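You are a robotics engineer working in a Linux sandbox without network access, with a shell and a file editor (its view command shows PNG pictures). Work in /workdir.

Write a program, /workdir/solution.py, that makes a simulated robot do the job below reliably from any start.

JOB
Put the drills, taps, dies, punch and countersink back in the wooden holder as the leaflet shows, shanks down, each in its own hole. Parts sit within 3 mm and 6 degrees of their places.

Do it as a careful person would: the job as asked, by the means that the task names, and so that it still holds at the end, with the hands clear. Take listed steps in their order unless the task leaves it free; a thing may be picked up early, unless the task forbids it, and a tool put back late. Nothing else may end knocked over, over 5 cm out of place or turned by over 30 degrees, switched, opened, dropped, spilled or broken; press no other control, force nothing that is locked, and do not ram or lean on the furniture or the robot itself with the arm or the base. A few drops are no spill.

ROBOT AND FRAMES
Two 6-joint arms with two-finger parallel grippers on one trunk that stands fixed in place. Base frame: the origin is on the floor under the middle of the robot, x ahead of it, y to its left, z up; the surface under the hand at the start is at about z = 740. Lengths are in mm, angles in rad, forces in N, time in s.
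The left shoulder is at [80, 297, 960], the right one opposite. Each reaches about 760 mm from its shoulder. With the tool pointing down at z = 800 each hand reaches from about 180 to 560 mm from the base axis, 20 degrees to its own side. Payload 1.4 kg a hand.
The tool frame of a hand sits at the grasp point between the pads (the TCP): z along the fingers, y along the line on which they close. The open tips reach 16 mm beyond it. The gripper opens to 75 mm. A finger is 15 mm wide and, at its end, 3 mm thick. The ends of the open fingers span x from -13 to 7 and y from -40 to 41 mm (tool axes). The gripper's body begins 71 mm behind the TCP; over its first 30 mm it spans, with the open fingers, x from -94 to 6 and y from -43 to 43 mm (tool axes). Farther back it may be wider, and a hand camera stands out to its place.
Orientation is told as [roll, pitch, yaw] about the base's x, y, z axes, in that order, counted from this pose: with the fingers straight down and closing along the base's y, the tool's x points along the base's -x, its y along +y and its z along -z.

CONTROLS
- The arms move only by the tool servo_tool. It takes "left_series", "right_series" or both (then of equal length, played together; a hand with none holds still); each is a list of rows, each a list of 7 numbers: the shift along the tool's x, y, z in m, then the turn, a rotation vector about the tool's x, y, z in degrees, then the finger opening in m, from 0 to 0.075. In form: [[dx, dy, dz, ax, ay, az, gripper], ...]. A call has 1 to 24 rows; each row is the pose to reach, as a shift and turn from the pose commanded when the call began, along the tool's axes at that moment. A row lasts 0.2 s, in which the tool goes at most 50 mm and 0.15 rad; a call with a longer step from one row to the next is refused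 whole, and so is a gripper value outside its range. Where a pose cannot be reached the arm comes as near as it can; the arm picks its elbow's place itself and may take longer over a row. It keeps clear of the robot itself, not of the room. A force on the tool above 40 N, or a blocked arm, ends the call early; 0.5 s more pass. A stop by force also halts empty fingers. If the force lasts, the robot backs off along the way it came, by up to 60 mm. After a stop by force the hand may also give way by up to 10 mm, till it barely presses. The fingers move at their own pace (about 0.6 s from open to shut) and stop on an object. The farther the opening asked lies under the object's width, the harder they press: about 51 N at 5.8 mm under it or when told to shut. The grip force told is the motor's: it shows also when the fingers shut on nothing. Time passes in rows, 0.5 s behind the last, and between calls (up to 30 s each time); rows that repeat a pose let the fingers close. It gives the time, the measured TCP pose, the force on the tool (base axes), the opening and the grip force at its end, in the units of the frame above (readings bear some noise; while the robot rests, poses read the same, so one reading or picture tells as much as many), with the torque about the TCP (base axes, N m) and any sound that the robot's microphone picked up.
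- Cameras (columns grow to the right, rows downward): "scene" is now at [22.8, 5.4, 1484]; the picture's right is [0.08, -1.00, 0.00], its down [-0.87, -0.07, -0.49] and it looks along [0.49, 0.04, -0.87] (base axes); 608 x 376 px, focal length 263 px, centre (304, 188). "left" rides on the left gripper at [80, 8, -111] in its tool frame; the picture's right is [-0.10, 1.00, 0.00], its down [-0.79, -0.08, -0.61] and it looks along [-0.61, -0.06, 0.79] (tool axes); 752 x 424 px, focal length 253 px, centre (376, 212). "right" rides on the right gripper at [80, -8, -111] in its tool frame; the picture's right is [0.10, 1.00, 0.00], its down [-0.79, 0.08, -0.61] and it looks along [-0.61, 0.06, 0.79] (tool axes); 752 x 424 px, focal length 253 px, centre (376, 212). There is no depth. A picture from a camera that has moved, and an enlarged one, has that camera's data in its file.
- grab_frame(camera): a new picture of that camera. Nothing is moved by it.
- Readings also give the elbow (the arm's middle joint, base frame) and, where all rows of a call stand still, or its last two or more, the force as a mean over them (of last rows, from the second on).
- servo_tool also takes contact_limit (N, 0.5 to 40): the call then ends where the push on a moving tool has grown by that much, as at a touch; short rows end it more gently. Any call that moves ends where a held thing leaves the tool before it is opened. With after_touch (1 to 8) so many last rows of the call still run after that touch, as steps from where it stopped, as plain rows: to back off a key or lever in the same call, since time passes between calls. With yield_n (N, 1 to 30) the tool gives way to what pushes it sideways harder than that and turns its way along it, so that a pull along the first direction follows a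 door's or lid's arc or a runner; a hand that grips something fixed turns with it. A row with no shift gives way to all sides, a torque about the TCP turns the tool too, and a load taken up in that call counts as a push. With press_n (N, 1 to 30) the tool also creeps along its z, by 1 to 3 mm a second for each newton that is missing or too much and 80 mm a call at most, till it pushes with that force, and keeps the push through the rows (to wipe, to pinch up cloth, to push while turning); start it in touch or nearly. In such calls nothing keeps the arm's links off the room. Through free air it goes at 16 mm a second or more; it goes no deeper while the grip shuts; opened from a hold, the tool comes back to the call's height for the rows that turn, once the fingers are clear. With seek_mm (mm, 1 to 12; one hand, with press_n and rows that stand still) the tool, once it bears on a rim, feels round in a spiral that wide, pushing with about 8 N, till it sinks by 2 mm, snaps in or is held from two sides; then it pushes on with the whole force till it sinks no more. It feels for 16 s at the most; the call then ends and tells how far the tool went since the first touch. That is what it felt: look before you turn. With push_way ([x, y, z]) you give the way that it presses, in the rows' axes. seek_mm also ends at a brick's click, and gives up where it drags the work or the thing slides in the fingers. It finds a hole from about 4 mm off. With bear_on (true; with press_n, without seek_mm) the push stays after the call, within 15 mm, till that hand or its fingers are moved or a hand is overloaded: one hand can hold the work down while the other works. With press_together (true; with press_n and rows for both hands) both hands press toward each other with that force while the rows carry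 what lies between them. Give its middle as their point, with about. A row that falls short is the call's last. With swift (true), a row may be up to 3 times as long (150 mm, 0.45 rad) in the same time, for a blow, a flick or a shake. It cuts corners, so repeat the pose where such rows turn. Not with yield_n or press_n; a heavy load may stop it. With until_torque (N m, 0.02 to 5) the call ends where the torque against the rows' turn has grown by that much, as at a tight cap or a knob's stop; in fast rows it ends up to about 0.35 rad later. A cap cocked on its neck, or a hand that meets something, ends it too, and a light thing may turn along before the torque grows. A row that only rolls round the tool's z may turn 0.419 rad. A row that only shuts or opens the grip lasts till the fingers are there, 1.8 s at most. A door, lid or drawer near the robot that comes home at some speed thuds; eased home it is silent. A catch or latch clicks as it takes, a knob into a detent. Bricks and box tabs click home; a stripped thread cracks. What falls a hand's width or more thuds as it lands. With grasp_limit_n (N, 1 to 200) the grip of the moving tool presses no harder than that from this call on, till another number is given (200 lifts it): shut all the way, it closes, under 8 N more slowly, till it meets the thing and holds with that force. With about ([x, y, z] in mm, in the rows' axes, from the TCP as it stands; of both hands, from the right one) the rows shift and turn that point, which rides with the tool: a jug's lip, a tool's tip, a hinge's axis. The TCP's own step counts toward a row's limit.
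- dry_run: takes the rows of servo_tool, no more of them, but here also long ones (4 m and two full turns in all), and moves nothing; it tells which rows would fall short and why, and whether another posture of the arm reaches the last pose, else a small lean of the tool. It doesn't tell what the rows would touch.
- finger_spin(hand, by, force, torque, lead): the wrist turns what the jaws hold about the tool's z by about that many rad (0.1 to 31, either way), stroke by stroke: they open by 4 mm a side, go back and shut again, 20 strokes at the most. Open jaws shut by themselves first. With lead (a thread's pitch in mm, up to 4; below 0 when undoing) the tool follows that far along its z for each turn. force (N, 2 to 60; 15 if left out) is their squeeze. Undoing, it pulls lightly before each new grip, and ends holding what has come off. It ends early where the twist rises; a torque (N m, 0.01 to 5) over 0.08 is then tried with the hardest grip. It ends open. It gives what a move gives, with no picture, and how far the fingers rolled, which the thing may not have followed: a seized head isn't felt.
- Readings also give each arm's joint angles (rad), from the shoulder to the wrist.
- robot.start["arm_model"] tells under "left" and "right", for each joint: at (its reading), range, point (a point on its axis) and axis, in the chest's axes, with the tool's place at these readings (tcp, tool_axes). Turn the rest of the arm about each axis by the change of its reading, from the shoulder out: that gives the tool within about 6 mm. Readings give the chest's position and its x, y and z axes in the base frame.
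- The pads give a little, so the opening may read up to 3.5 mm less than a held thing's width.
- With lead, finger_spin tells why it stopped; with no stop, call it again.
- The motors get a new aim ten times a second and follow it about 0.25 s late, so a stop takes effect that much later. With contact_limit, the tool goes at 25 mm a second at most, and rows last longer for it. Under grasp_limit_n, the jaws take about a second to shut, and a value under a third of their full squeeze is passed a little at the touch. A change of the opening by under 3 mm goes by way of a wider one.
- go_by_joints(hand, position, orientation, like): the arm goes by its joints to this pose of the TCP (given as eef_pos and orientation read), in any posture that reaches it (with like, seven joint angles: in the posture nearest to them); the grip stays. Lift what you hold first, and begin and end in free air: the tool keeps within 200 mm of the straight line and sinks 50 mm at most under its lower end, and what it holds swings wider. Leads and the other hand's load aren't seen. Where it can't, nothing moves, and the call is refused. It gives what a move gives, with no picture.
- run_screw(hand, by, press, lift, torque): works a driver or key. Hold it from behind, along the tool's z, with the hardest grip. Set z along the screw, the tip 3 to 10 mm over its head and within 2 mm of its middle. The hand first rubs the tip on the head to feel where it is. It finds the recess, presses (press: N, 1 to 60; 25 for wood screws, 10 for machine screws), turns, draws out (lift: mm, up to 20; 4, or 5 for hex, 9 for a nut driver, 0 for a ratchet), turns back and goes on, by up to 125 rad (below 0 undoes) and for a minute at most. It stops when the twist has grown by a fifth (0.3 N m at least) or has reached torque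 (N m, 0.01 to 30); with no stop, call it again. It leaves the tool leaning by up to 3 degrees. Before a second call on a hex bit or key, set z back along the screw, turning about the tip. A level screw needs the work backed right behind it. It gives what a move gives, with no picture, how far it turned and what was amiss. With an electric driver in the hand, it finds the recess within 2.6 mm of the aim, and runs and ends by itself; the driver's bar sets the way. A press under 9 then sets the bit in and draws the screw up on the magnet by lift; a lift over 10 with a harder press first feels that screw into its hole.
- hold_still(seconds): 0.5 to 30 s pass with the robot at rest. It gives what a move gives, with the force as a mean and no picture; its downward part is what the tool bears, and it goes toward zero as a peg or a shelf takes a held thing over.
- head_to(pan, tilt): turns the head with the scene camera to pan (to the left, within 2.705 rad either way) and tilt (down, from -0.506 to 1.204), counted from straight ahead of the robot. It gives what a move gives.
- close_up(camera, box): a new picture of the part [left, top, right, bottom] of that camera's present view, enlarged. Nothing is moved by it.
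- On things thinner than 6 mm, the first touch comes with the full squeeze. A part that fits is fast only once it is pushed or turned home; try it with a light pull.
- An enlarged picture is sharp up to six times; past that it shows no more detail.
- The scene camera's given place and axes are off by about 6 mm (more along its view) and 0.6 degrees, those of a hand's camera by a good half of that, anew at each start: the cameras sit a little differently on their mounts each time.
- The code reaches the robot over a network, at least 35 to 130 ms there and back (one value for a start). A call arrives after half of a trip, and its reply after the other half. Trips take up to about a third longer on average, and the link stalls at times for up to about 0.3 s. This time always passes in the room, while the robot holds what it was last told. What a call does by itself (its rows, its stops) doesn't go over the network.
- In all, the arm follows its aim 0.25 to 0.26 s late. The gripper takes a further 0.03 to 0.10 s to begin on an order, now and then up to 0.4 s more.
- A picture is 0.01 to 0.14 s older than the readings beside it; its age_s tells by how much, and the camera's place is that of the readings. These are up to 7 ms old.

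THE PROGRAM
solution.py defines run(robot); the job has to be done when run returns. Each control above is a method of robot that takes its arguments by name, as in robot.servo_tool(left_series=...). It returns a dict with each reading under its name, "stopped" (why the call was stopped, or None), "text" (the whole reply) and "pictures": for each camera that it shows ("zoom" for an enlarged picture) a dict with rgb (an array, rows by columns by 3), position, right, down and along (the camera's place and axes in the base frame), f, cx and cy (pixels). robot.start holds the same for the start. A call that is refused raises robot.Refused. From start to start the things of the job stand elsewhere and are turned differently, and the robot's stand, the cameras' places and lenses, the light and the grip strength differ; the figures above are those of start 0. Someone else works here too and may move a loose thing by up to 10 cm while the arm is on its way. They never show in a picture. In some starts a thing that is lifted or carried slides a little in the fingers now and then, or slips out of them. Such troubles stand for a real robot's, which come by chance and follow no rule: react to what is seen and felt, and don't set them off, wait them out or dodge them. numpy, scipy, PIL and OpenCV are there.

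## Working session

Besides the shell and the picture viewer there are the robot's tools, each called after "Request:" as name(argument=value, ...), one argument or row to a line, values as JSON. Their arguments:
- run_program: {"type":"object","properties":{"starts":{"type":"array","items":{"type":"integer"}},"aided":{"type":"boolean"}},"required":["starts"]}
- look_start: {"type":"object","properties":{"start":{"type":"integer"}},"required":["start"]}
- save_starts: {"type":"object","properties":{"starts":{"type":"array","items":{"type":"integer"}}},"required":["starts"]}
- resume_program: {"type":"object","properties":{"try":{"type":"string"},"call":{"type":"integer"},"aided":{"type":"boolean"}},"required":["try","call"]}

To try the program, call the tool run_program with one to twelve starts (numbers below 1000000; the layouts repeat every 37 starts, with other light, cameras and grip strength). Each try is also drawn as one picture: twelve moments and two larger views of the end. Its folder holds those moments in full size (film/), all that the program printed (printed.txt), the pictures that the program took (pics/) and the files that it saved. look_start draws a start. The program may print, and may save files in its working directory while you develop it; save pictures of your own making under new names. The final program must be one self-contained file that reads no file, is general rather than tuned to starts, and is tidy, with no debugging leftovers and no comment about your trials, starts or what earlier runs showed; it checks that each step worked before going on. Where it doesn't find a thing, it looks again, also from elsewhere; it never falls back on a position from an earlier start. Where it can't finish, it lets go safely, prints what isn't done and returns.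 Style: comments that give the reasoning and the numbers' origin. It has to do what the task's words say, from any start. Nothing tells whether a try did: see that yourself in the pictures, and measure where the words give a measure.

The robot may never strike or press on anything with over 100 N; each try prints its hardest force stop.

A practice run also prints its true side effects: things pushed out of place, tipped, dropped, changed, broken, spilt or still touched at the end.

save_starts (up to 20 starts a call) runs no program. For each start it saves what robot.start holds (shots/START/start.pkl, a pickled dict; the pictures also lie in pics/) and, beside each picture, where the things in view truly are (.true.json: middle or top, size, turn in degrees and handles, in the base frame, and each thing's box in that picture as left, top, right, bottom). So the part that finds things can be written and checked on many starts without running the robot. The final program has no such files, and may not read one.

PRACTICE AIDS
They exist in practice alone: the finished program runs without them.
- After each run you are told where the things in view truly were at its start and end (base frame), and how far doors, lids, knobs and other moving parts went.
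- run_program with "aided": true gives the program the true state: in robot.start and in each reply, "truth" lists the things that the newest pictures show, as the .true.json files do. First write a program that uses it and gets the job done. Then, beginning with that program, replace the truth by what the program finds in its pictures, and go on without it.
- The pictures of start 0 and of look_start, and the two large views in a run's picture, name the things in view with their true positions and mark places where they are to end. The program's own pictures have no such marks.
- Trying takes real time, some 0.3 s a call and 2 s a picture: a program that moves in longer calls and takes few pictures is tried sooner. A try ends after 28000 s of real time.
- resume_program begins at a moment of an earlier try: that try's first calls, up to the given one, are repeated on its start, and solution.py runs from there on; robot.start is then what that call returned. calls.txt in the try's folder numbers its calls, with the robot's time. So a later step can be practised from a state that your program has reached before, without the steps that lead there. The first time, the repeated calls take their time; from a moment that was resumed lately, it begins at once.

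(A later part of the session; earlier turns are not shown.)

```bash
cd /workdir/dev; python3 tt.py 029_start40 500 650 "M8 die" 2>&1 | cut -c1-100 | grep -v load | head -90; python3 tt.py 029_start50 20 60 "14 mm" 'gold|refine|die [0-9]' 2>&1 | cut -c1-130 | head -50
```

```text
   true@501 [-48.  -2.  28.] tilt 1 yaw 94
#502 hover miss [-0.42 -1.74 4.24]
   true@504 [-49.   0.  27.] tilt 0 yaw 94
#505 hover miss [-1.37 -0.05 2.84]
   true@507 [-48.   0.  29.] tilt 0 yaw 94
#508 hover miss [0.47 -0.29 4.53]
   true@510 [-47.   0.  24.] tilt 1 yaw 94
#511 sunk [1.65 -0.38 -0.23] [-2.5 -0.5 7.1]
#514 sunk [1.74 -0.38 -0.23] [1.4 -0.9 3.1]
#517 sunk [1.87 -0.35 -0.25] [0 -0.2 2.5]
#520 sunk [1.67 -0.28 -0.29] [0.1 -0.6 1.4]
   true@522 [-43.   0.  58.] tilt 4 yaw 94
   true@525 [-50.   1.  26.] tilt 0 yaw 94
#526 hover miss [-1.92 0.88 1.77]
   true@528 [-49.  -1.  27.] tilt 0 yaw 94
#529 hover miss [-0.3 -0.47 3.17]
   true@531 [-47.  -1.  24.] tilt 1 yaw 94
#532 sunk [1.72 -0.63 -0.24] [-3 0.6 8.5]
#535 sunk [1.79 -0.56 -0.19] [0 -0.2 3.1]
#538 sunk [1.83 -0.51 -0.23] [0.1 -1.1 3.2]
#541 sunk [1.38 -0.4 -0.27] [1 -0.1 2.3]
   true@543 [-46.  -1.  57.] tilt 4 yaw 93
   true@546 [-50.   1.  27.] tilt 0 yaw 94
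#547 hover miss [-1.85 1.09 2.53]
   true@549 [-48.   0.  27.] tilt 0 yaw 94
#550 hover miss [0.04 0.1 3.06]
   true@552 [-46.   0.  24.] tilt 1 yaw 94
#553 sunk [1.75 -0.17 -0.3] [-2.9 1.1 9.4]
#556 sunk [1.77 -0.16 -0.32] [0.3 1.6 4.3]
#559 sunk [1.72 -0.18 -0.35] [-0.2 0.1 3.1]
#562 sunk [2.53 -0.24 -0.4] [-0.2 -0.2 2.7]
   true@564 [-44.   0.  56.] tilt 4 yaw 94
   true@567 [-49.   0.  27.] tilt 0 yaw 94
#568 hover miss [-1.33 -0.04 2.53]
   true@570 [-47.   0.  24.] tilt 1 yaw 94
#571 sunk [1.68 -0.25 -0.32] [-2.7 1.9 6.5]
#574 sunk [1.79 -0.22 -0.35] [0 0.3 3.3]
#577 sunk [1.66 -0.2 -0.34] [2.1 -0.7 1.2]
#580 sunk [2.04 -0.29 -0.4] [0.4 0.1 3.5]
   true@582 [-46.   0.  57.] tilt 4 yaw 94
   true@585 [-49.   0.  27.] tilt 0 yaw 94
#586 hover miss [-0.61 -0.21 2.5]
   true@588 [-47.   0.  24.] tilt 1 yaw 94
#589 sunk [1.62 -0.41 -0.24] [-3.5 0.7 8.4]
#592 sunk [1.84 -0.42 -0.26] [-1.2 0 6]
#595 sunk [2.53 -0.29 -0.24] [-2.2 -1.8 4.6]
   true@597 [-45.   0.  24.] tilt 4 yaw 94
#598 sunk [3.03 0.29 -0.27] [0.2 -1.7 4.2]
   true@600 [-45.   1.  54.] tilt 4 yaw 94
   true@603 [-49.   1.  26.] tilt 0 yaw 94
#604 hover miss [-1.01 1.4 1.74]
   true@606 [-50.  -1.  26.] tilt 0 yaw 94
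#607 hover miss [-1.43 -0.51 2.07]
   true@609 [-48.   0.  28.] tilt 0 yaw 94
#610 hover miss [-0.26 -0.07 3.98]
   true@612 [-47.   0.  24.] tilt 1 yaw 94
#613 sunk [1.78 -0.23 -0.33] [-2.4 0.7 7.5]
#616 sunk [1.84 -0.23 -0.32] [-0.6 0.2 2.7]
#619 sunk [1.91 -0.24 -0.35] [0.7 0.2 2.8]
#622 sunk [1.56 -0.19 -0.35] [0.3 -0.6 3]
   true@624 [-44.   0.  58.] tilt 4 yaw 94
   true@627 [-49.   0.  26.] tilt 0 yaw 94
#628 hover miss [-1.14 0.13 1.29]
   true@630 [-47.   0.  24.] tilt 1 yaw 94
#631 sunk [1.85 -0.14 -0.37] [-1.9 0.1 6.4]
#634 sunk [1.96 -0.18 -0.38] [-0.2 0.5 4.1]
#637 sunk [1.74 -0.14 -0.38] [-0.4 0.5 3.5]
#640 sunk [1.22 -0.14 -0.43] [0.4 0.2 2.9]
   true@642 [-45.   0.  57.] tilt 5 yaw 94
   true@645 [-50.   0.  26.] tilt 0 yaw 94
#646 hover miss [-1.65 0.25 1.76]
#646 SETBACK the M8 die does not go into its hole
#648 SETBACK the M8 die cannot be put in as it is held
   true@20 [-128.1  109.6   58. ] tilt 0 yaw 145
#20 examine M16 die [-88.69 -107.84 0] [0 -0 0.01] [0.05 0.56]
#20 examine M12 die [-73 -106.29 0] [0.08 -0.04 -0.03] [0.2 0.34]
#20 likely 0.34 [-90 -56 0]
#21 examine M16 die [-87.92 -57.85 0] [0.01 -0.01 -0.01] [0.02 0.57]
#21 examine M12 die [-73.02 -53.75 0] [0.07 -0.03 -0.04] [0.16 0.35]
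#21 leaflet 1.08 [103 -88 0]
#21 likely 0.73 [-129 -401 0]
#22 examine M16 die [-128.6 -403.03 -0] [0.31 0.15 -0.79] [0.79 1]
#22 examine M12 die [-128.99 -398.06 0] [-0.07 -0.01 0.15] [0.22 1]
#22 likely 0.54 [-183 -275 0]
#23 examine M12 die [-186 -275.71 -0] [0.15 0.17 -0.7] [0.9 0.72]
#23 grip countersink [left 20 35]
#23 grip M16 die [right 30 60]
#23 grip M12 die [right 30 53]
#23 grip M10 die [right 30 45]
#23 grip M8 die [right 30 40]
#23 grip 14 mm drill [left 30 29]
#25 orient left False [624 166] [0.95 0.98] [0.24 2.47 -2.17 0.01 0 0] [-0.8 0.53]
#26 orient left False [461 166] [0.93 0.93] [-0.01 0.18 0.62 0 0 0] [0.13 0.08]
#29 orient left False [218 152] [0.87 0.91] [0.53 0.4 -0.05 0 0 -0] [-0.21 0.1]
#29 pick miss [0.74 1.24 -0.16]
#30 gap 14 mm drill 12.9
#34 STOPPED 34 stopped in row 6 (left hand): the force on the tool passed its limit at 40 N (the readings are from after the stop)
#34 SETBACK the left arm was stopped: stopped in row 6 (left hand): the force on the tool passed its limit at 40 N (the readings a
   true@38 [  35.  -157.3  108. ] tilt 1 yaw 127
#38 orient left False [196] [0.97] [-5.85 -3.82 -4.17 0 0.01 -0.01] [0 0]
#40 orient right False [701 173] [0.83 0.77] [5.98 -3.09 -2.9 -0.01 0 -0.01] [0.29 -0.33]
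#41 orient right False [418] [0.85] [0.67 0.45 0.02 -0 0 0] [-0 0]
#42 orient left False [200] [0.99] [0.06 -0.24 -0.22 -0 -0 0] [-0 0]
#42 load [0.46 0.27] [-9.29 10.51 -0.7] [5.98 5.47]
#42 SETBACK the 14 mm drill cannot be made out in the fingers
   true@47 [ -49.9 -280.3   79. ] tilt 1 yaw 111
#47 orient left False [102] [0.96] [2.48 3.56 -1.16 0.01 0 0] [-0 -0]
   true@49 [ -49.9 -286.3   53. ] tilt 0 yaw 111
#49 orient left False [125] [0.96] [0.73 1.39 -0.02 0 -0 -0] [-0 -0]
#49 set down 14 mm drill [2.55 -1.24 -1.45]
#54 orient left False [697 181] [0.93 0.99] [4.23 -4.39 4.72 -0.01 -0.02 0.01] [0.28 0.17]
#56 orient right False [641 187] [0.88 0.86] [-0.73 0.39 0.72 0.01 -0 0] [0.23 -0.67]
#56 grip 14 mm drill [right 20 29]
#58 orient right False [688 126] [0.92 0.7] [1.12 -0.21 -1.06 0 0 -0] [0.13 -0.53]
#59 orient right False [428] [0.9] [-0.28 0.02 -0.35 -0 0 -0] [0 0]
#59 examine 14 mm drill [-49.75 -287 -0] [0.01 0 -0.01] [0.88 1]
```

```bash
cd /workdir; ls dev dev/src runs | head -150; wc -c dev/src/*
```

```text
dev:
__pycache__
ba0.py
ba1.py
ba2.py
build.sh
cams.py
d.py
dropdata.py
drops.py
exp1.py
exp2.py
exp3.py
exp4.py
exp_head.py
find0.py
grip0.py
harness.py
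holders.json
holders2.json
id0.py
id1.py
k24.sh
kin0.py
layouts.py
lib.py
log22.pkl
log22b.pkl
lost.py
m.png
m0.png
m1.png
m2.png
meas1.py
meas2.py
meas3.py
mont.py
off.py
old_20_things.py
old_30_edges.py
ov.py
reach1.py
rect1.py
src
sub.py
t1.py
t10.py
t11.py
t12.py
t13.py
t14.py
t15.py
t16.py
t17.py
t18.py
t19.py
t2.py
t20.py
t21.py
t22.py
t23.py
t24.py
t25.py
t26.py
t27.py
t3.py
t30.py
t31.py
t32.py
t33.py
t34.py
t35.py
t36.py
t37.py
t38.py
t39.py
t4.py
t40.py
t41.py
t42.py
t43.py
t44.py
t5.py
t6.py
t7.py
t8.py
t9.py
tr.sh
tt.py
util.py

dev/src:
05_trace.py
10_geometry.py
20_edges.py
30_things.py
40_arm.py
50_bench.py
55_strays.py
60_moves.py
70_job.py

runs:
002_start1
004_start22
005_start10
005_start15
005_start16
005_start2
005_start21
005_start3
006_start21
007_start15
008_start22
009_start22
010_start22
011_start22
012_start22
013_start22
014_start0
014_start10
014_start13
014_start14
014_start18
014_start2
014_start25
014_start27
014_start3
014_start32
014_start35
014_start6
015_start0
016_start0
017_start0
018_start0
019_start0
020_start0
020_start1
020_start3
020_start4
021_start1
021_start3
021_start4
022_start1
022_start3
022_start4
022_start5
022_start6
022_start7
023_start10
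   426 dev/src/05_trace.py
  4781 dev/src/10_geometry.py
 10167 dev/src/20_edges.py
 21477 dev/src/30_things.py
 12856 dev/src/40_arm.py
 18141 dev/src/50_bench.py
  8698 dev/src/55_strays.py
 18723 dev/src/60_moves.py
 26809 dev/src/70_job.py
122078 total
```

```bash
cd /workdir/dev; cat src/70_job.py
```

```text
# ---------------------------------------------------------------------------------------
# The job
# ---------------------------------------------------------------------------------------

# Spots in the holder's frame that are looked at, in turn, for things that are missing.
SEARCH_SPOTS = ((-40, 170), (-120, -330), (60, -330), (90, -90), (-150, -60), (90, 150), (-140, 280))
STEPS_PER_TURN = 20     # a part takes two steps, and up to six more each time that it falls
ROUNDS = 3


class Job:
    def __init__(self, robot):
        self.robot = robot
        self.bench = Bench(robot)
        self.planner = Planner(self.bench)
        self.setbacks = 0       # with the part that is being put back

    # --- finding things ---

    def find_holder(self):
        """Spread the hands high over the bench, then take the likeliest holder that the hands'
        cameras confirm."""
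        bench = self.bench
        for ahead, aside, lean in ((290, 230, 5), (260, 330, 15), (330, 150, 10)):
            for arm in bench.arms:
                spot = (ahead, aside * np.sign(arm.base[1]), BENCH_Z + 230)
                self.planner.move(arm, frame(hand_axes(0, lean), spot), opening=60)
                arm.find_fingers()
            views = [arm.picture() for arm in bench.arms]
            scene = View(self.robot.grab_frame(camera="scene")["pictures"]["scene"])
            for source in (scene, *views):
                for _, bench.holder.pose in sorted(bench.holder_candidates(source), key=lambda c: -c[0])[:2]:
                    oriented = [(arm, view) for arm, view in zip(bench.arms, views) if bench.orient(arm, view, True)]
                    if oriented:
                        bench.find_leaflet(scene)
                        for arm, view in oriented:
                            bench.take_stock(arm, view)
                        return True
            bench.holder.pose = None
        return False

    def search(self, parts):
        """Look over the bench from near by until these parts are found."""
        bench, planner = self.bench, self.planner
        for spot in SEARCH_SPOTS:
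            if all(part.place for part in parts):
                return
            point = carry(bench.holder.pose, [(*spot, 10)])
            for arm in sorted(bench.arms, key=lambda arm: norm(point - arm.base)):
                pose = planner.viewpoint(arm, point, 300, 30)
                if pose is not None:
                    planner.travel(arm, pose, 60)
                    arm.find_fingers()
                    bench.take_stock(arm, bench.look(arm))
                    break

    def watch(self, spot):
        """Have both hands' cameras look at the spot, from two sides. Gives the arms that do."""
        planner, lookers, across = self.planner, [], None
        for arm in sorted(self.bench.arms, key=lambda arm: norm(spot - arm.base)):
            pose = planner.viewpoint(arm, spot[None], 280, 45 if lookers else 25, across)
            if pose is None and lookers:
                pose = planner.viewpoint(arm, spot[None], 280, 45)
            if pose is not None and planner.try_travel(arm, pose, 70, shy=bool(lookers)):
                lookers.append(arm)
                across = np.degrees(bearing(pose[:3, 2]))
        return lookers

    def search_stray(self, part):
        """Look for a part that has gone missing: round its last place, then farther and farther."""
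        bench = self.bench
        spots = carry(bench.holder.pose, [(*spot, 0) for spot in SEARCH_SPOTS])
        for x, y, _ in (part.last, *sorted(spots, key=lambda spot: norm(spot - part.last))):
            spot = np.array([x, y, BENCH_Z + UPPER_TIER + 10])
            lookers = self.watch(spot)
            pose = find_stray(bench, lookers, part, spot) if lookers else None
            if pose is not None:
                return self.settle(part, pose)

    def settle(self, part, pose):
        """Note where the part has been seen, and whether that is home. The bounds leave room for
        the hole's play and the errors of sight, and lie within the job's 3 mm and 6 degrees."""
        miss = pose[:3, 3] - self.bench.home_of(part)
        trace("settle", part.name, miss, tilt(pose))
        if norm(miss[:2]) < 2.0 and abs(miss[2]) < (2.0 if part.kind == "die" else 3.0) and tilt(pose) < 4.5:
            part.place, part.pose = "seat", frame(None, self.bench.home_of(part))
            return
        feet, _ = standing(self.bench, part, pose[None, :3, 3])
        flat = tilt(pose) < 4 and abs(feet[0, 2] - pose[2, 3]) < 3
        part.place, part.pose = "loose", frame(None, feet[0]) if flat else pose

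    def sight(self, arm, part, level):
        """Measure the part from the hand that is about to take it. Someone may have moved it."""
        bench = self.bench
        view = bench.look(arm, part.middle(part.pose) if lies(part.pose) else carry(part.pose, min(part.length, 20) * UP), 2)
        racked = part.place == "rack"
        if racked and bench.rack in view.anchors:
            return
        # What the view cannot show is taken on trust. Over the rack's far end it shows only the peg.
        there = not racked or len(bench.visible(view, bench.rack)) <= 40
        if bench.shown(view, part, part.pose) > 0.35:
            share, *found = bench.examine(arm, view, part, part.pose, 1 if racked else level)
            there = share > (0.3 if part.kind == "tap" else 0.45)
            if there:
                part.pose, arm.error, arm.spread = found
        if not there:
            if racked:
                self.follow_rack()
            else:
                part.forget()
            raise Setback(f"the {part.name} is not where it was")

    def follow_rack(self):
        """Look for the rack round its last place."""
        bench = self.bench
        for arm in self.watch(carry(bench.rack.pose, RACK_TOP * UP)):
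            view = bench.look(arm)
            bench.cover_grippers(view)
            if bench.find_rack(view):
                return

    # --- taking a part ---

    def pick(self, part, arm, tool, opening):
        """Take the part, with the tool at that pose if the part is where it is thought to be."""
        bench, planner = self.bench, self.planner
        grasp, flat = inverse(part.pose) @ tool, lies(part.pose)
        way = UP if flat or part.kind == "die" else part.pose[:3, 2]

        def over(lift):
            return shifted(part.pose @ grasp, lift * way)

        clear = carry(part.pose, part.skin)[:, 2].max() - carry(tool, FINGER_END)[:, 2].min() + 22
        planner.travel(arm, over(clear), opening, onward=[over(0)])
        bench.look(arm)
        self.sight(arm, part, 3)
        if norm(offset(arm.pose(), over(clear))[:2]) > 2:
            planner.move(arm, over(clear - 8))
        if flat:
            # A lying peg is only caught from right on the surface. The arm comes to rest some
            # millimetres high or low, so the tips are aimed under it, which the soft arm takes up.
            planner.move(arm, over(12), over(-6), row_mm=8, touching=True)
            bench.look(arm)
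            trace("pick miss", offset(arm.pose(), over(0))[:3])
        else:
            self.close_in(arm, part, over)
        arm.grip(0, rows=4)
        trace("gap", part.name, arm.gap)
        if not self.holds(arm, part):
            arm.grip(opening, rows=3)
            planner.move(arm, shifted(arm.pose(), clear * way))
            part.forget()
            raise Setback(f"the {part.name} is not between the fingers")
        arm.load, arm.hold, part.place = part, centred(inverse(arm.pose()) @ part.pose), "hand"
        planner.move(arm, shifted(arm.pose(), (RACK_TOP + 5) * way), row_mm=10)

    def close_in(self, arm, part, over):
        """Lower the open fingers round an upright part, again and again till they rest right.
        over(lift) gives the tool's pose at that height over the grip."""
        # Ahead, sideways and in height. The higher a die, the more of the tips meets it, and
        # sideways the jaws draw it to them.
        allowed = np.array((0.17 * part.length, 3.0, 0.2 * part.length) if part.kind == "die" else (2.0, 2.0, 4.0))
        for attempt in range(5):
            self.planner.move(arm, over(12), over(0), row_mm=12)
            self.sight(arm, part, 1.2)
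            miss, jaws = offset(arm.pose(), over(0))[:3], arm.pose()[:3, 1]
            trace("pick miss", miss)
            if np.all(np.abs([miss @ np.cross(jaws, UP), miss @ jaws, miss[2]]) < allowed * (1 + attempt / 5)):
                return
        raise Setback(f"the fingers do not come to rest at the {part.name}")

    @staticmethod
    def holds(arm, part):
        """The pads give, so the gap may read up to 3.5 mm under the part's width."""
        return 2 * part.shank - 4 < arm.gap < 2 * part.radius + 2

    # --- putting it down ---

    def post_watcher(self, arm, spot, heading):
        """Have the other hand's camera look at the spot from the side. Gives the arms that see it."""
        planner, watcher = self.planner, self.planner.other(arm)
        points = spot + np.outer((4, 12, 22), UP)
        if not planner.sees(watcher, watcher.pose(), points, heading):
            pose = planner.viewpoint(watcher, points, 290, 55, heading)
            if pose is None or not planner.try_travel(watcher, pose, 60, shy=True):
                return [arm]
            self.bench.look(watcher)
        return [watcher, arm]

    def views_of_load(self, arm, lookers):
        foot = (arm.pose() @ arm.hold)[:3, 3]
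        return [self.bench.look(looker, foot, np.clip(norm(looker.camera()[:3, 3] - foot) / 90, 2.5, 4))
                for looker in lookers]

    def fit_load(self, arm, views, pose, spread, above=-1.0):
        """Fit the held part to the views, and note how it sits in the fingers if they show it."""
        pose, _, shares, _ = self.bench.measure(views, arm.load, pose, spread, 2, above)
        trace("load", shares, offset(arm.pose() @ arm.hold, pose)[:3], np.degrees(offset(arm.pose() @ arm.hold, pose)[3:5]))
        if min(shares) > 0.3:
            arm.hold = inverse(arm.pose()) @ pose
        return min(shares) > 0.3

    def gauge(self, arm, lookers):
        """Measure afresh how the part sits in the fingers. It may have swung about the line
        between the pads, or slid, so such poses are tried before each fit: first for its axis,
        then along that for its end."""
        bench, part, views = self.bench, arm.load, self.views_of_load(arm, lookers)
        models = [bench.visible(view, part, arm.pose() @ arm.hold) for view in views]

        def likeliest(poses, width, costs, toll=0.0):
            scores = sum(scan(view, edges, poses, width, toll) for view, edges in zip(views, models))
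            return poses[np.argmax(scores - costs)]

        swings = np.radians(steps(18, 3) if part.kind == "die" else steps(30, 1.5))
        swung = np.array([frame(turn([0, a, 0]), PINCH - turn([0, a, 0]) @ PINCH) for a in swings])
        index, ahead, slides = lattice(range(len(swings)), steps(4, 1), np.arange(-4, 7)).T
        index = index.astype(int)
        poses = (arm.pose() @ flat_frames(np.outer(ahead, (1, 0, 0)), 0) @ swung[index] @ arm.hold
                 @ flat_frames(np.outer(slides, -UP), 0))
        pose = likeliest(poses, 1.5, 0.2 * np.abs(swings[index]) + 0.004 * np.hypot(ahead, slides))
        shifts = lattice(steps(2, 1), steps(2, 1), steps(2, 1))
        pose = likeliest(flat_frames(shifts, 0) @ pose, 1.0, 0.005 * np.linalg.norm(shifts, axis=1))
        if part.kind != "die":
            pose = bench.measure(views, part, pose, doubt(2, 0.1, 0.03), 2, above=6)[0]
            models = [part.profile(carry(inverse(pose), view.eye)) for view in views]
            for view in views:
                bench.cover_grippers(view)
                # The dark hole right under it would pass for more of its shank.
                view.cover(circle_edge(bench.seat_of(part), part.shank + 2, ANY, 12)[:, :3])
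            slides = np.arange(-10, 25, 0.5)
            poses = pose @ flat_frames(np.outer(slides, -UP), 0)
            pose = likeliest(poses, 0.7, 0.001 * np.abs(slides), 0.25 if part.kind == "tap" else 0.5)
        if not self.fit_load(arm, views, pose, doubt(2, 1, 0.03)):
            raise Setback(f"the {part.name} cannot be made out in the fingers")

    def track(self, arm, lookers):
        """Where the held part's foot is, or None if the part has shifted in the fingers. The
        foot's rim is not used, as it cannot be told from the hole's close under it."""
        views = self.views_of_load(arm, lookers)
        if self.fit_load(arm, views, arm.pose() @ arm.hold, doubt(0.4, 0.2, 0.004), above=2.0):
            return (arm.pose() @ arm.hold)[:3, 3]
        return None

    def lower(self, arm, mouth):
        """Let a peg down in short steps, so that it presses only lightly if it meets the rim,
        where the soft arm would skid. Gives whether it went in."""
        part = arm.load
        depth = min(part.depth, grip_height(arm.hold))
        foot = (arm.pose() @ arm.hold)[:3, 3] - mouth
        for step in (foot[2] + 6, 12, 12, 12):
            self.planner.move(arm, shifted(arm.pose(), -min(step, foot[2] + depth + 3) * UP), row_mm=5, touching=True)
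            self.bench.look(arm, mouth, 2.5)
            foot = (arm.pose() @ arm.hold)[:3, 3] - mouth
            trace("sunk", foot, arm.force)
            if norm(foot[:2]) > 2.0:
                return False
            if -foot[2] > 0.8 * depth:
                break
        return -foot[2] > 0.4 * depth

    def slide_in(self, arm, mouth, lookers):
        """Let a die down. If it comes to lie on the rim of its pocket, slide it toward the middle
        till it drops in. Gives whether it did."""
        depth = min(arm.load.depth, grip_height(arm.hold))
        step = ((arm.pose() @ arm.hold)[2, 3] - mouth[2] + 6) * -UP
        for _ in range(4):
            self.planner.move(arm, shifted(arm.pose(), step), row_mm=5, touching=True)
            foot = self.track(arm, lookers)
            trace("sunk", None if foot is None else foot - mouth, arm.force)
            if foot is None or norm((foot - mouth)[:2]) > 7:
                break
            aside = (foot - mouth) * [1, 1, 0]
            if foot[2] < mouth[2] - 0.4 * depth and norm(aside) < 2.0:
                return True
            # The soft arm lags some 2 mm behind where the die drags on the wood.
            step = -3 * UP - (aside + 2 * unit(aside) if norm(aside) > 1.2 else 0)
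        return False

    def stand(self, arm):
        """The frame for holding() at the mouth of the held part's hole."""
        bench, part = self.bench, arm.load
        # Even if it has slid up in the fingers, they stay over the holder. It needs only to be
        # started into its hole, far enough to drop the rest of the way.
        above, least = (0, 1.3) if part.kind == "die" else (8, 0.5 * part.depth)
        depth = min(part.depth, grip_height(arm.hold) - above)
        score, spun = self.planner.stance(arm, part, arm.hold, frame(None, bench.seat_of(part) - depth * UP),
                                          2 * part.radius + RELEASE_ROOM, Obstacles(bench, [part]))
        if score < 0 or depth < least:
            raise Setback(f"the {part.name} cannot be put in as it is held")
        return shifted(spun, depth * UP)

    def insert(self, arm):
        """Bring the held part over its hole, line it up by sight, and let it down into it."""
        bench, planner, part = self.bench, self.planner, arm.load
        mouth, stand = bench.seat_of(part), self.stand(arm)

        def over(lift):
            return holding(arm.hold, shifted(stand, lift * UP))

        planner.travel(arm, over(25), onward=[over(-part.depth)])
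        bench.look(arm)
        lookers = self.post_watcher(arm, mouth, np.degrees(bearing(stand[:3, 0])))
        # The base joint has backlash, so it is always brought in from the same side.
        aside = 5 * np.cross(UP, unit((mouth - arm.base) * [1, 1, 0]))
        foot = None
        for attempt in range(14):
            if foot is None:
                before = over(0)
                self.gauge(arm, lookers)
                if norm(offset(before, over(0))[3:]) > 0.06:
                    stand = self.stand(arm)     # it has swung, so the hand leans otherwise
                    planner.move(arm, over(30))
            planner.move(arm, shifted(over(20), aside), over(12), over(4), row_mm=8)
            foot = self.track(arm, lookers)
            trace("hover miss", None if foot is None else foot - mouth)
            if foot is None:
                planner.move(arm, over(25))
            elif norm((foot - mouth)[:2]) <= min(1.0 + 0.1 * attempt, 1.5):
                if self.slide_in(arm, mouth, lookers) if part.kind == "die" else self.lower(arm, mouth):
                    break
                planner.move(arm, shifted(arm.pose(), 30 * UP))
                foot = None
        else:
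            raise Setback(f"the {part.name} does not go into its hole")
        self.release(arm, frame(None, bench.home_of(part)))
        self.check(part, lookers)

    def check(self, part, lookers):
        """See whether the part, which is thought to be in its hole, sits there as it should."""
        bench = self.bench
        views = [bench.look(looker, bench.seat_of(part), 2.5) for looker in lookers]
        spread = doubt(1, 3 if part.kind == "die" else 1, 0.05)
        pose, _, shares, shown = bench.measure(views, part, part.pose, spread, 3)
        trace("check", part.name, shares, shown)
        if shown < 0.15 and part.place == "seat":
            return      # these views cannot tell, and an earlier one could
        self.settle(part, pose)
        if part.place != "seat" or np.mean(shares) < 0.4:
            part.forget()

    def set_down(self, arm, rests):
        """Put the held part on the bench, in the first of these poses that the arm can give it.
        Gives whether there was one."""
        planner, part = self.planner, arm.load
        obstacles = Obstacles(self.bench, [part])
        for rest in rests:
            score, spun = planner.stance(arm, part, arm.hold, rest, 2 * part.radius + RELEASE_ROOM, obstacles)
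            tool = holding(arm.hold, spun)
            if score > 0 and planner.try_travel(arm, shifted(tool, 25 * UP)):
                self.bench.look(arm)
                # What falls the last bit would roll or topple, so the aim lies under the bench.
                for under in (4, 9):
                    planner.move(arm, shifted(tool, -under * UP), row_mm=6, touching=True)
                    self.bench.look(arm)
                    miss = part.middle(arm.pose() @ arm.hold) - part.middle(rest)
                    trace("set down", part.name, miss)
                    if miss[2] < 1:
                        break
                self.release(arm, shifted(rest, miss * [1, 1, 0]))
                return True
        return False

    def let_go(self, arm):
        """The last resort: lower the part as it is held, on a free spot if the arm gets there, till
        it or the hand touches, and open."""
        part, pose = arm.load, arm.pose()
        skin = carry(pose, np.vstack([carry(arm.hold, part.skin), gripper_skin(round(arm.gap))]))
        lowest = np.r_[pose[:2, 3], skin[:, 2].min()]
        for rest in islice(self.planner.layouts(part, frame(None, lowest)), 8):
            if self.planner.try_travel(arm, shifted(pose, rest[:3, 3] + 25 * UP - lowest)):
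                break
        lowest += (arm.pose() - pose)[:3, 3]
        drop = lowest[2] - self.bench.surface(lowest[None])[0]
        arm.move(shifted(arm.pose(), -drop * UP), row_mm=5, touching=True, contact_limit=15)
        try:
            self.release(arm, arm.pose() @ arm.hold)
        finally:
            if not arm.load:
                part.forget()

    def release(self, arm, pose):
        """Let go of the part, which should then be at that pose, and lift the hand off it."""
        part = arm.load
        arm.grip(2 * part.radius + RELEASE_ROOM, rows=3)
        arm.load = arm.hold = None
        part.place, part.pose = "loose", pose
        self.planner.move(arm, shifted(arm.pose(), 30 * UP), row_mm=12)

    # --- the steps, and what to do when one fails ---

    def recover(self):
        """After a setback: feel whether a held part is still there, and get clear. If that
        was not enough, also put the part down, so that it is taken afresh."""
        planner = self.planner
        for arm in self.bench.arms:
            part = arm.load
            if part:
                arm.grip(0, rows=3)
                part.pose = arm.pose() @ arm.hold
                if not self.holds(arm, part):
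                    trace("LOST", part.name, carry(inverse(self.bench.holder.pose), part.pose[:3, 3]), arm.gap)
                    arm.load = arm.hold = None
                    part.forget()
            if arm.pose()[2, 3] < BENCH_Z + 130:
                planner.move(arm, planner.raised(arm, arm.pose(), arm.pose()[2, 3] + 36))
        if self.setbacks % 2 == 0:
            for arm in self.bench.arms:
                if arm.load:
                    self.put_aside(arm)
            for arm in self.bench.arms:
                planner.make_way(arm)
                self.bench.look(arm)        # from up there, a wrong fit of the arm comes to light

    def put_aside(self, arm):
        """Lay the held part on the bench if the hold allows that, else stand it there."""
        part, here = arm.load, arm.pose()[:3, 3]
        steep = abs(arm.hold[0, 2]) > 0.8 and part.kind != "die"
        likes = [frame(turn([0, np.pi / 2, 0]), here), frame(None, here)][0 if steep else 1:]
        if not self.set_down(arm, (rest for like in likes for rest in self.planner.layouts(part, like))):
            self.let_go(arm)

    def stage(self, part, home=()):
        """Move the part to where it is easier to take. Gives whether there was such a place."""
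        plan = self.planner.staging(part, home)
        trace("staging", part.name, plan and carry(inverse(self.bench.holder.pose), part.middle(plan[1])))
        if plan:
            grip, rest = plan
            self.pick(part, *grip)
            if not self.set_down(grip[0], [rest]):
                self.put_aside(grip[0])
        return bool(plan)

    def advance(self, part, before):
        """Take the next step with the part; False if there is none for now. While the parts
        `before` it are still to go in, it is only moved if they would be in the way of taking it."""
        bench = self.bench
        if part.place is None:
            if part.last is None:
                self.search([part])
            else:
                self.search_stray(part)
            return part.place is not None
        if part.place == "hand":
            step = self.put_aside if before else self.insert
            step(next(arm for arm in bench.arms if arm.load))
            return True
        grip = self.planner.grip(part, part.pose, frame(None, bench.home_of(part)), before)
        trace("grip", part.name, grip and (grip[0].side, round(tilt(grip[1] @ frame(TOOL_DOWN))), grip[2]))
        if not grip:
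            return self.stage(part, before)
        if not before:
            self.pick(part, *grip)
        return not before

    def attempt(self, step, *arguments):
        """Gives what the step gives, or None after a setback. A fit to a picture that shows
        nothing of its thing may have no solution, which counts as one too."""
        try:
            return step(*arguments)
        except (Setback, ValueError) as setback:
            print(f"Setback: {setback}.") if 0 else trace("SETBACK", str(setback) if isinstance(setback, Setback) else __import__("traceback").format_exc())
            self.setbacks += 1
        with suppress(Setback):     # the next step begins from whatever state this leaves
            self.recover()
        return None

    def put_back(self, part, before=()):
        """Go on with the part till it is home, there is no way on, or an arm has bumped thrice."""
        arms, self.setbacks = self.bench.arms, 0
        allowed = sum(arm.bumps for arm in arms) + 3
        for _ in range(STEPS_PER_TURN):
            if part.place == "seat" or sum(arm.bumps for arm in arms) >= allowed:
                break
            self.planner.whim = 2.0 * min(self.setbacks, 4)
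            outcome = self.attempt(self.advance, part, before)
            if outcome is False:
                break
            if outcome is None and part.place == "loose" and self.setbacks % 3 == 0:
                part.forget()       # perhaps it is not as it was seen
        self.empty_hands()

    def empty_hands(self):
        for arm, step in product(self.bench.arms, (self.put_aside, self.let_go, self.let_go)):
            if arm.load:
                self.attempt(step, arm)

    def review(self):
        """Look once more at every part that has been put back: a later one may have upset it."""
        bench = self.bench
        lookers = self.watch(carry(bench.holder.pose, (TAP_ROW, COLUMNS[2], UPPER_TIER)))
        for part in bench.parts:
            if part.place == "seat" and lookers:
                self.check(part, lookers)
        return True

    def work(self):
        """Put the parts back in the leaflet's order. Those that stand free are first moved where
        the others would bar the way to them. What is left or found amiss gets another turn."""
        parts = self.bench.parts
        if not any(self.attempt(self.find_holder) for _ in range(2)):
            return
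        self.attempt(self.search, parts)
        for index, part in enumerate(parts):
            if part.place == "loose":
                self.put_back(part, before=parts[:index])
        for _ in range(ROUNDS):
            for part in parts:
                self.put_back(part)
            any(self.attempt(self.review) for _ in range(2))
            if all(part.place == "seat" for part in parts):
                break
        for arm in self.bench.arms:
            self.attempt(self.planner.make_way, arm)

    def report(self):
        states = {"rack": "is still in the rack", "loose": "is not in its place",
                  "hand": "could not be put down", None: "was not found"}
        left = [f"the {part.name} {states[part.place]}" for part in self.bench.parts if part.place != "seat"]
        if self.bench.holder.pose is None:
            print("Not done: the holder was not found, and nothing has been moved.")
        elif left:
            print("Not done: " + "; ".join(left) + ".")
        else:
            print("All the parts are in the holder.")


def run(robot):
    job = Job(robot)
    job.work()
    job.report()
```

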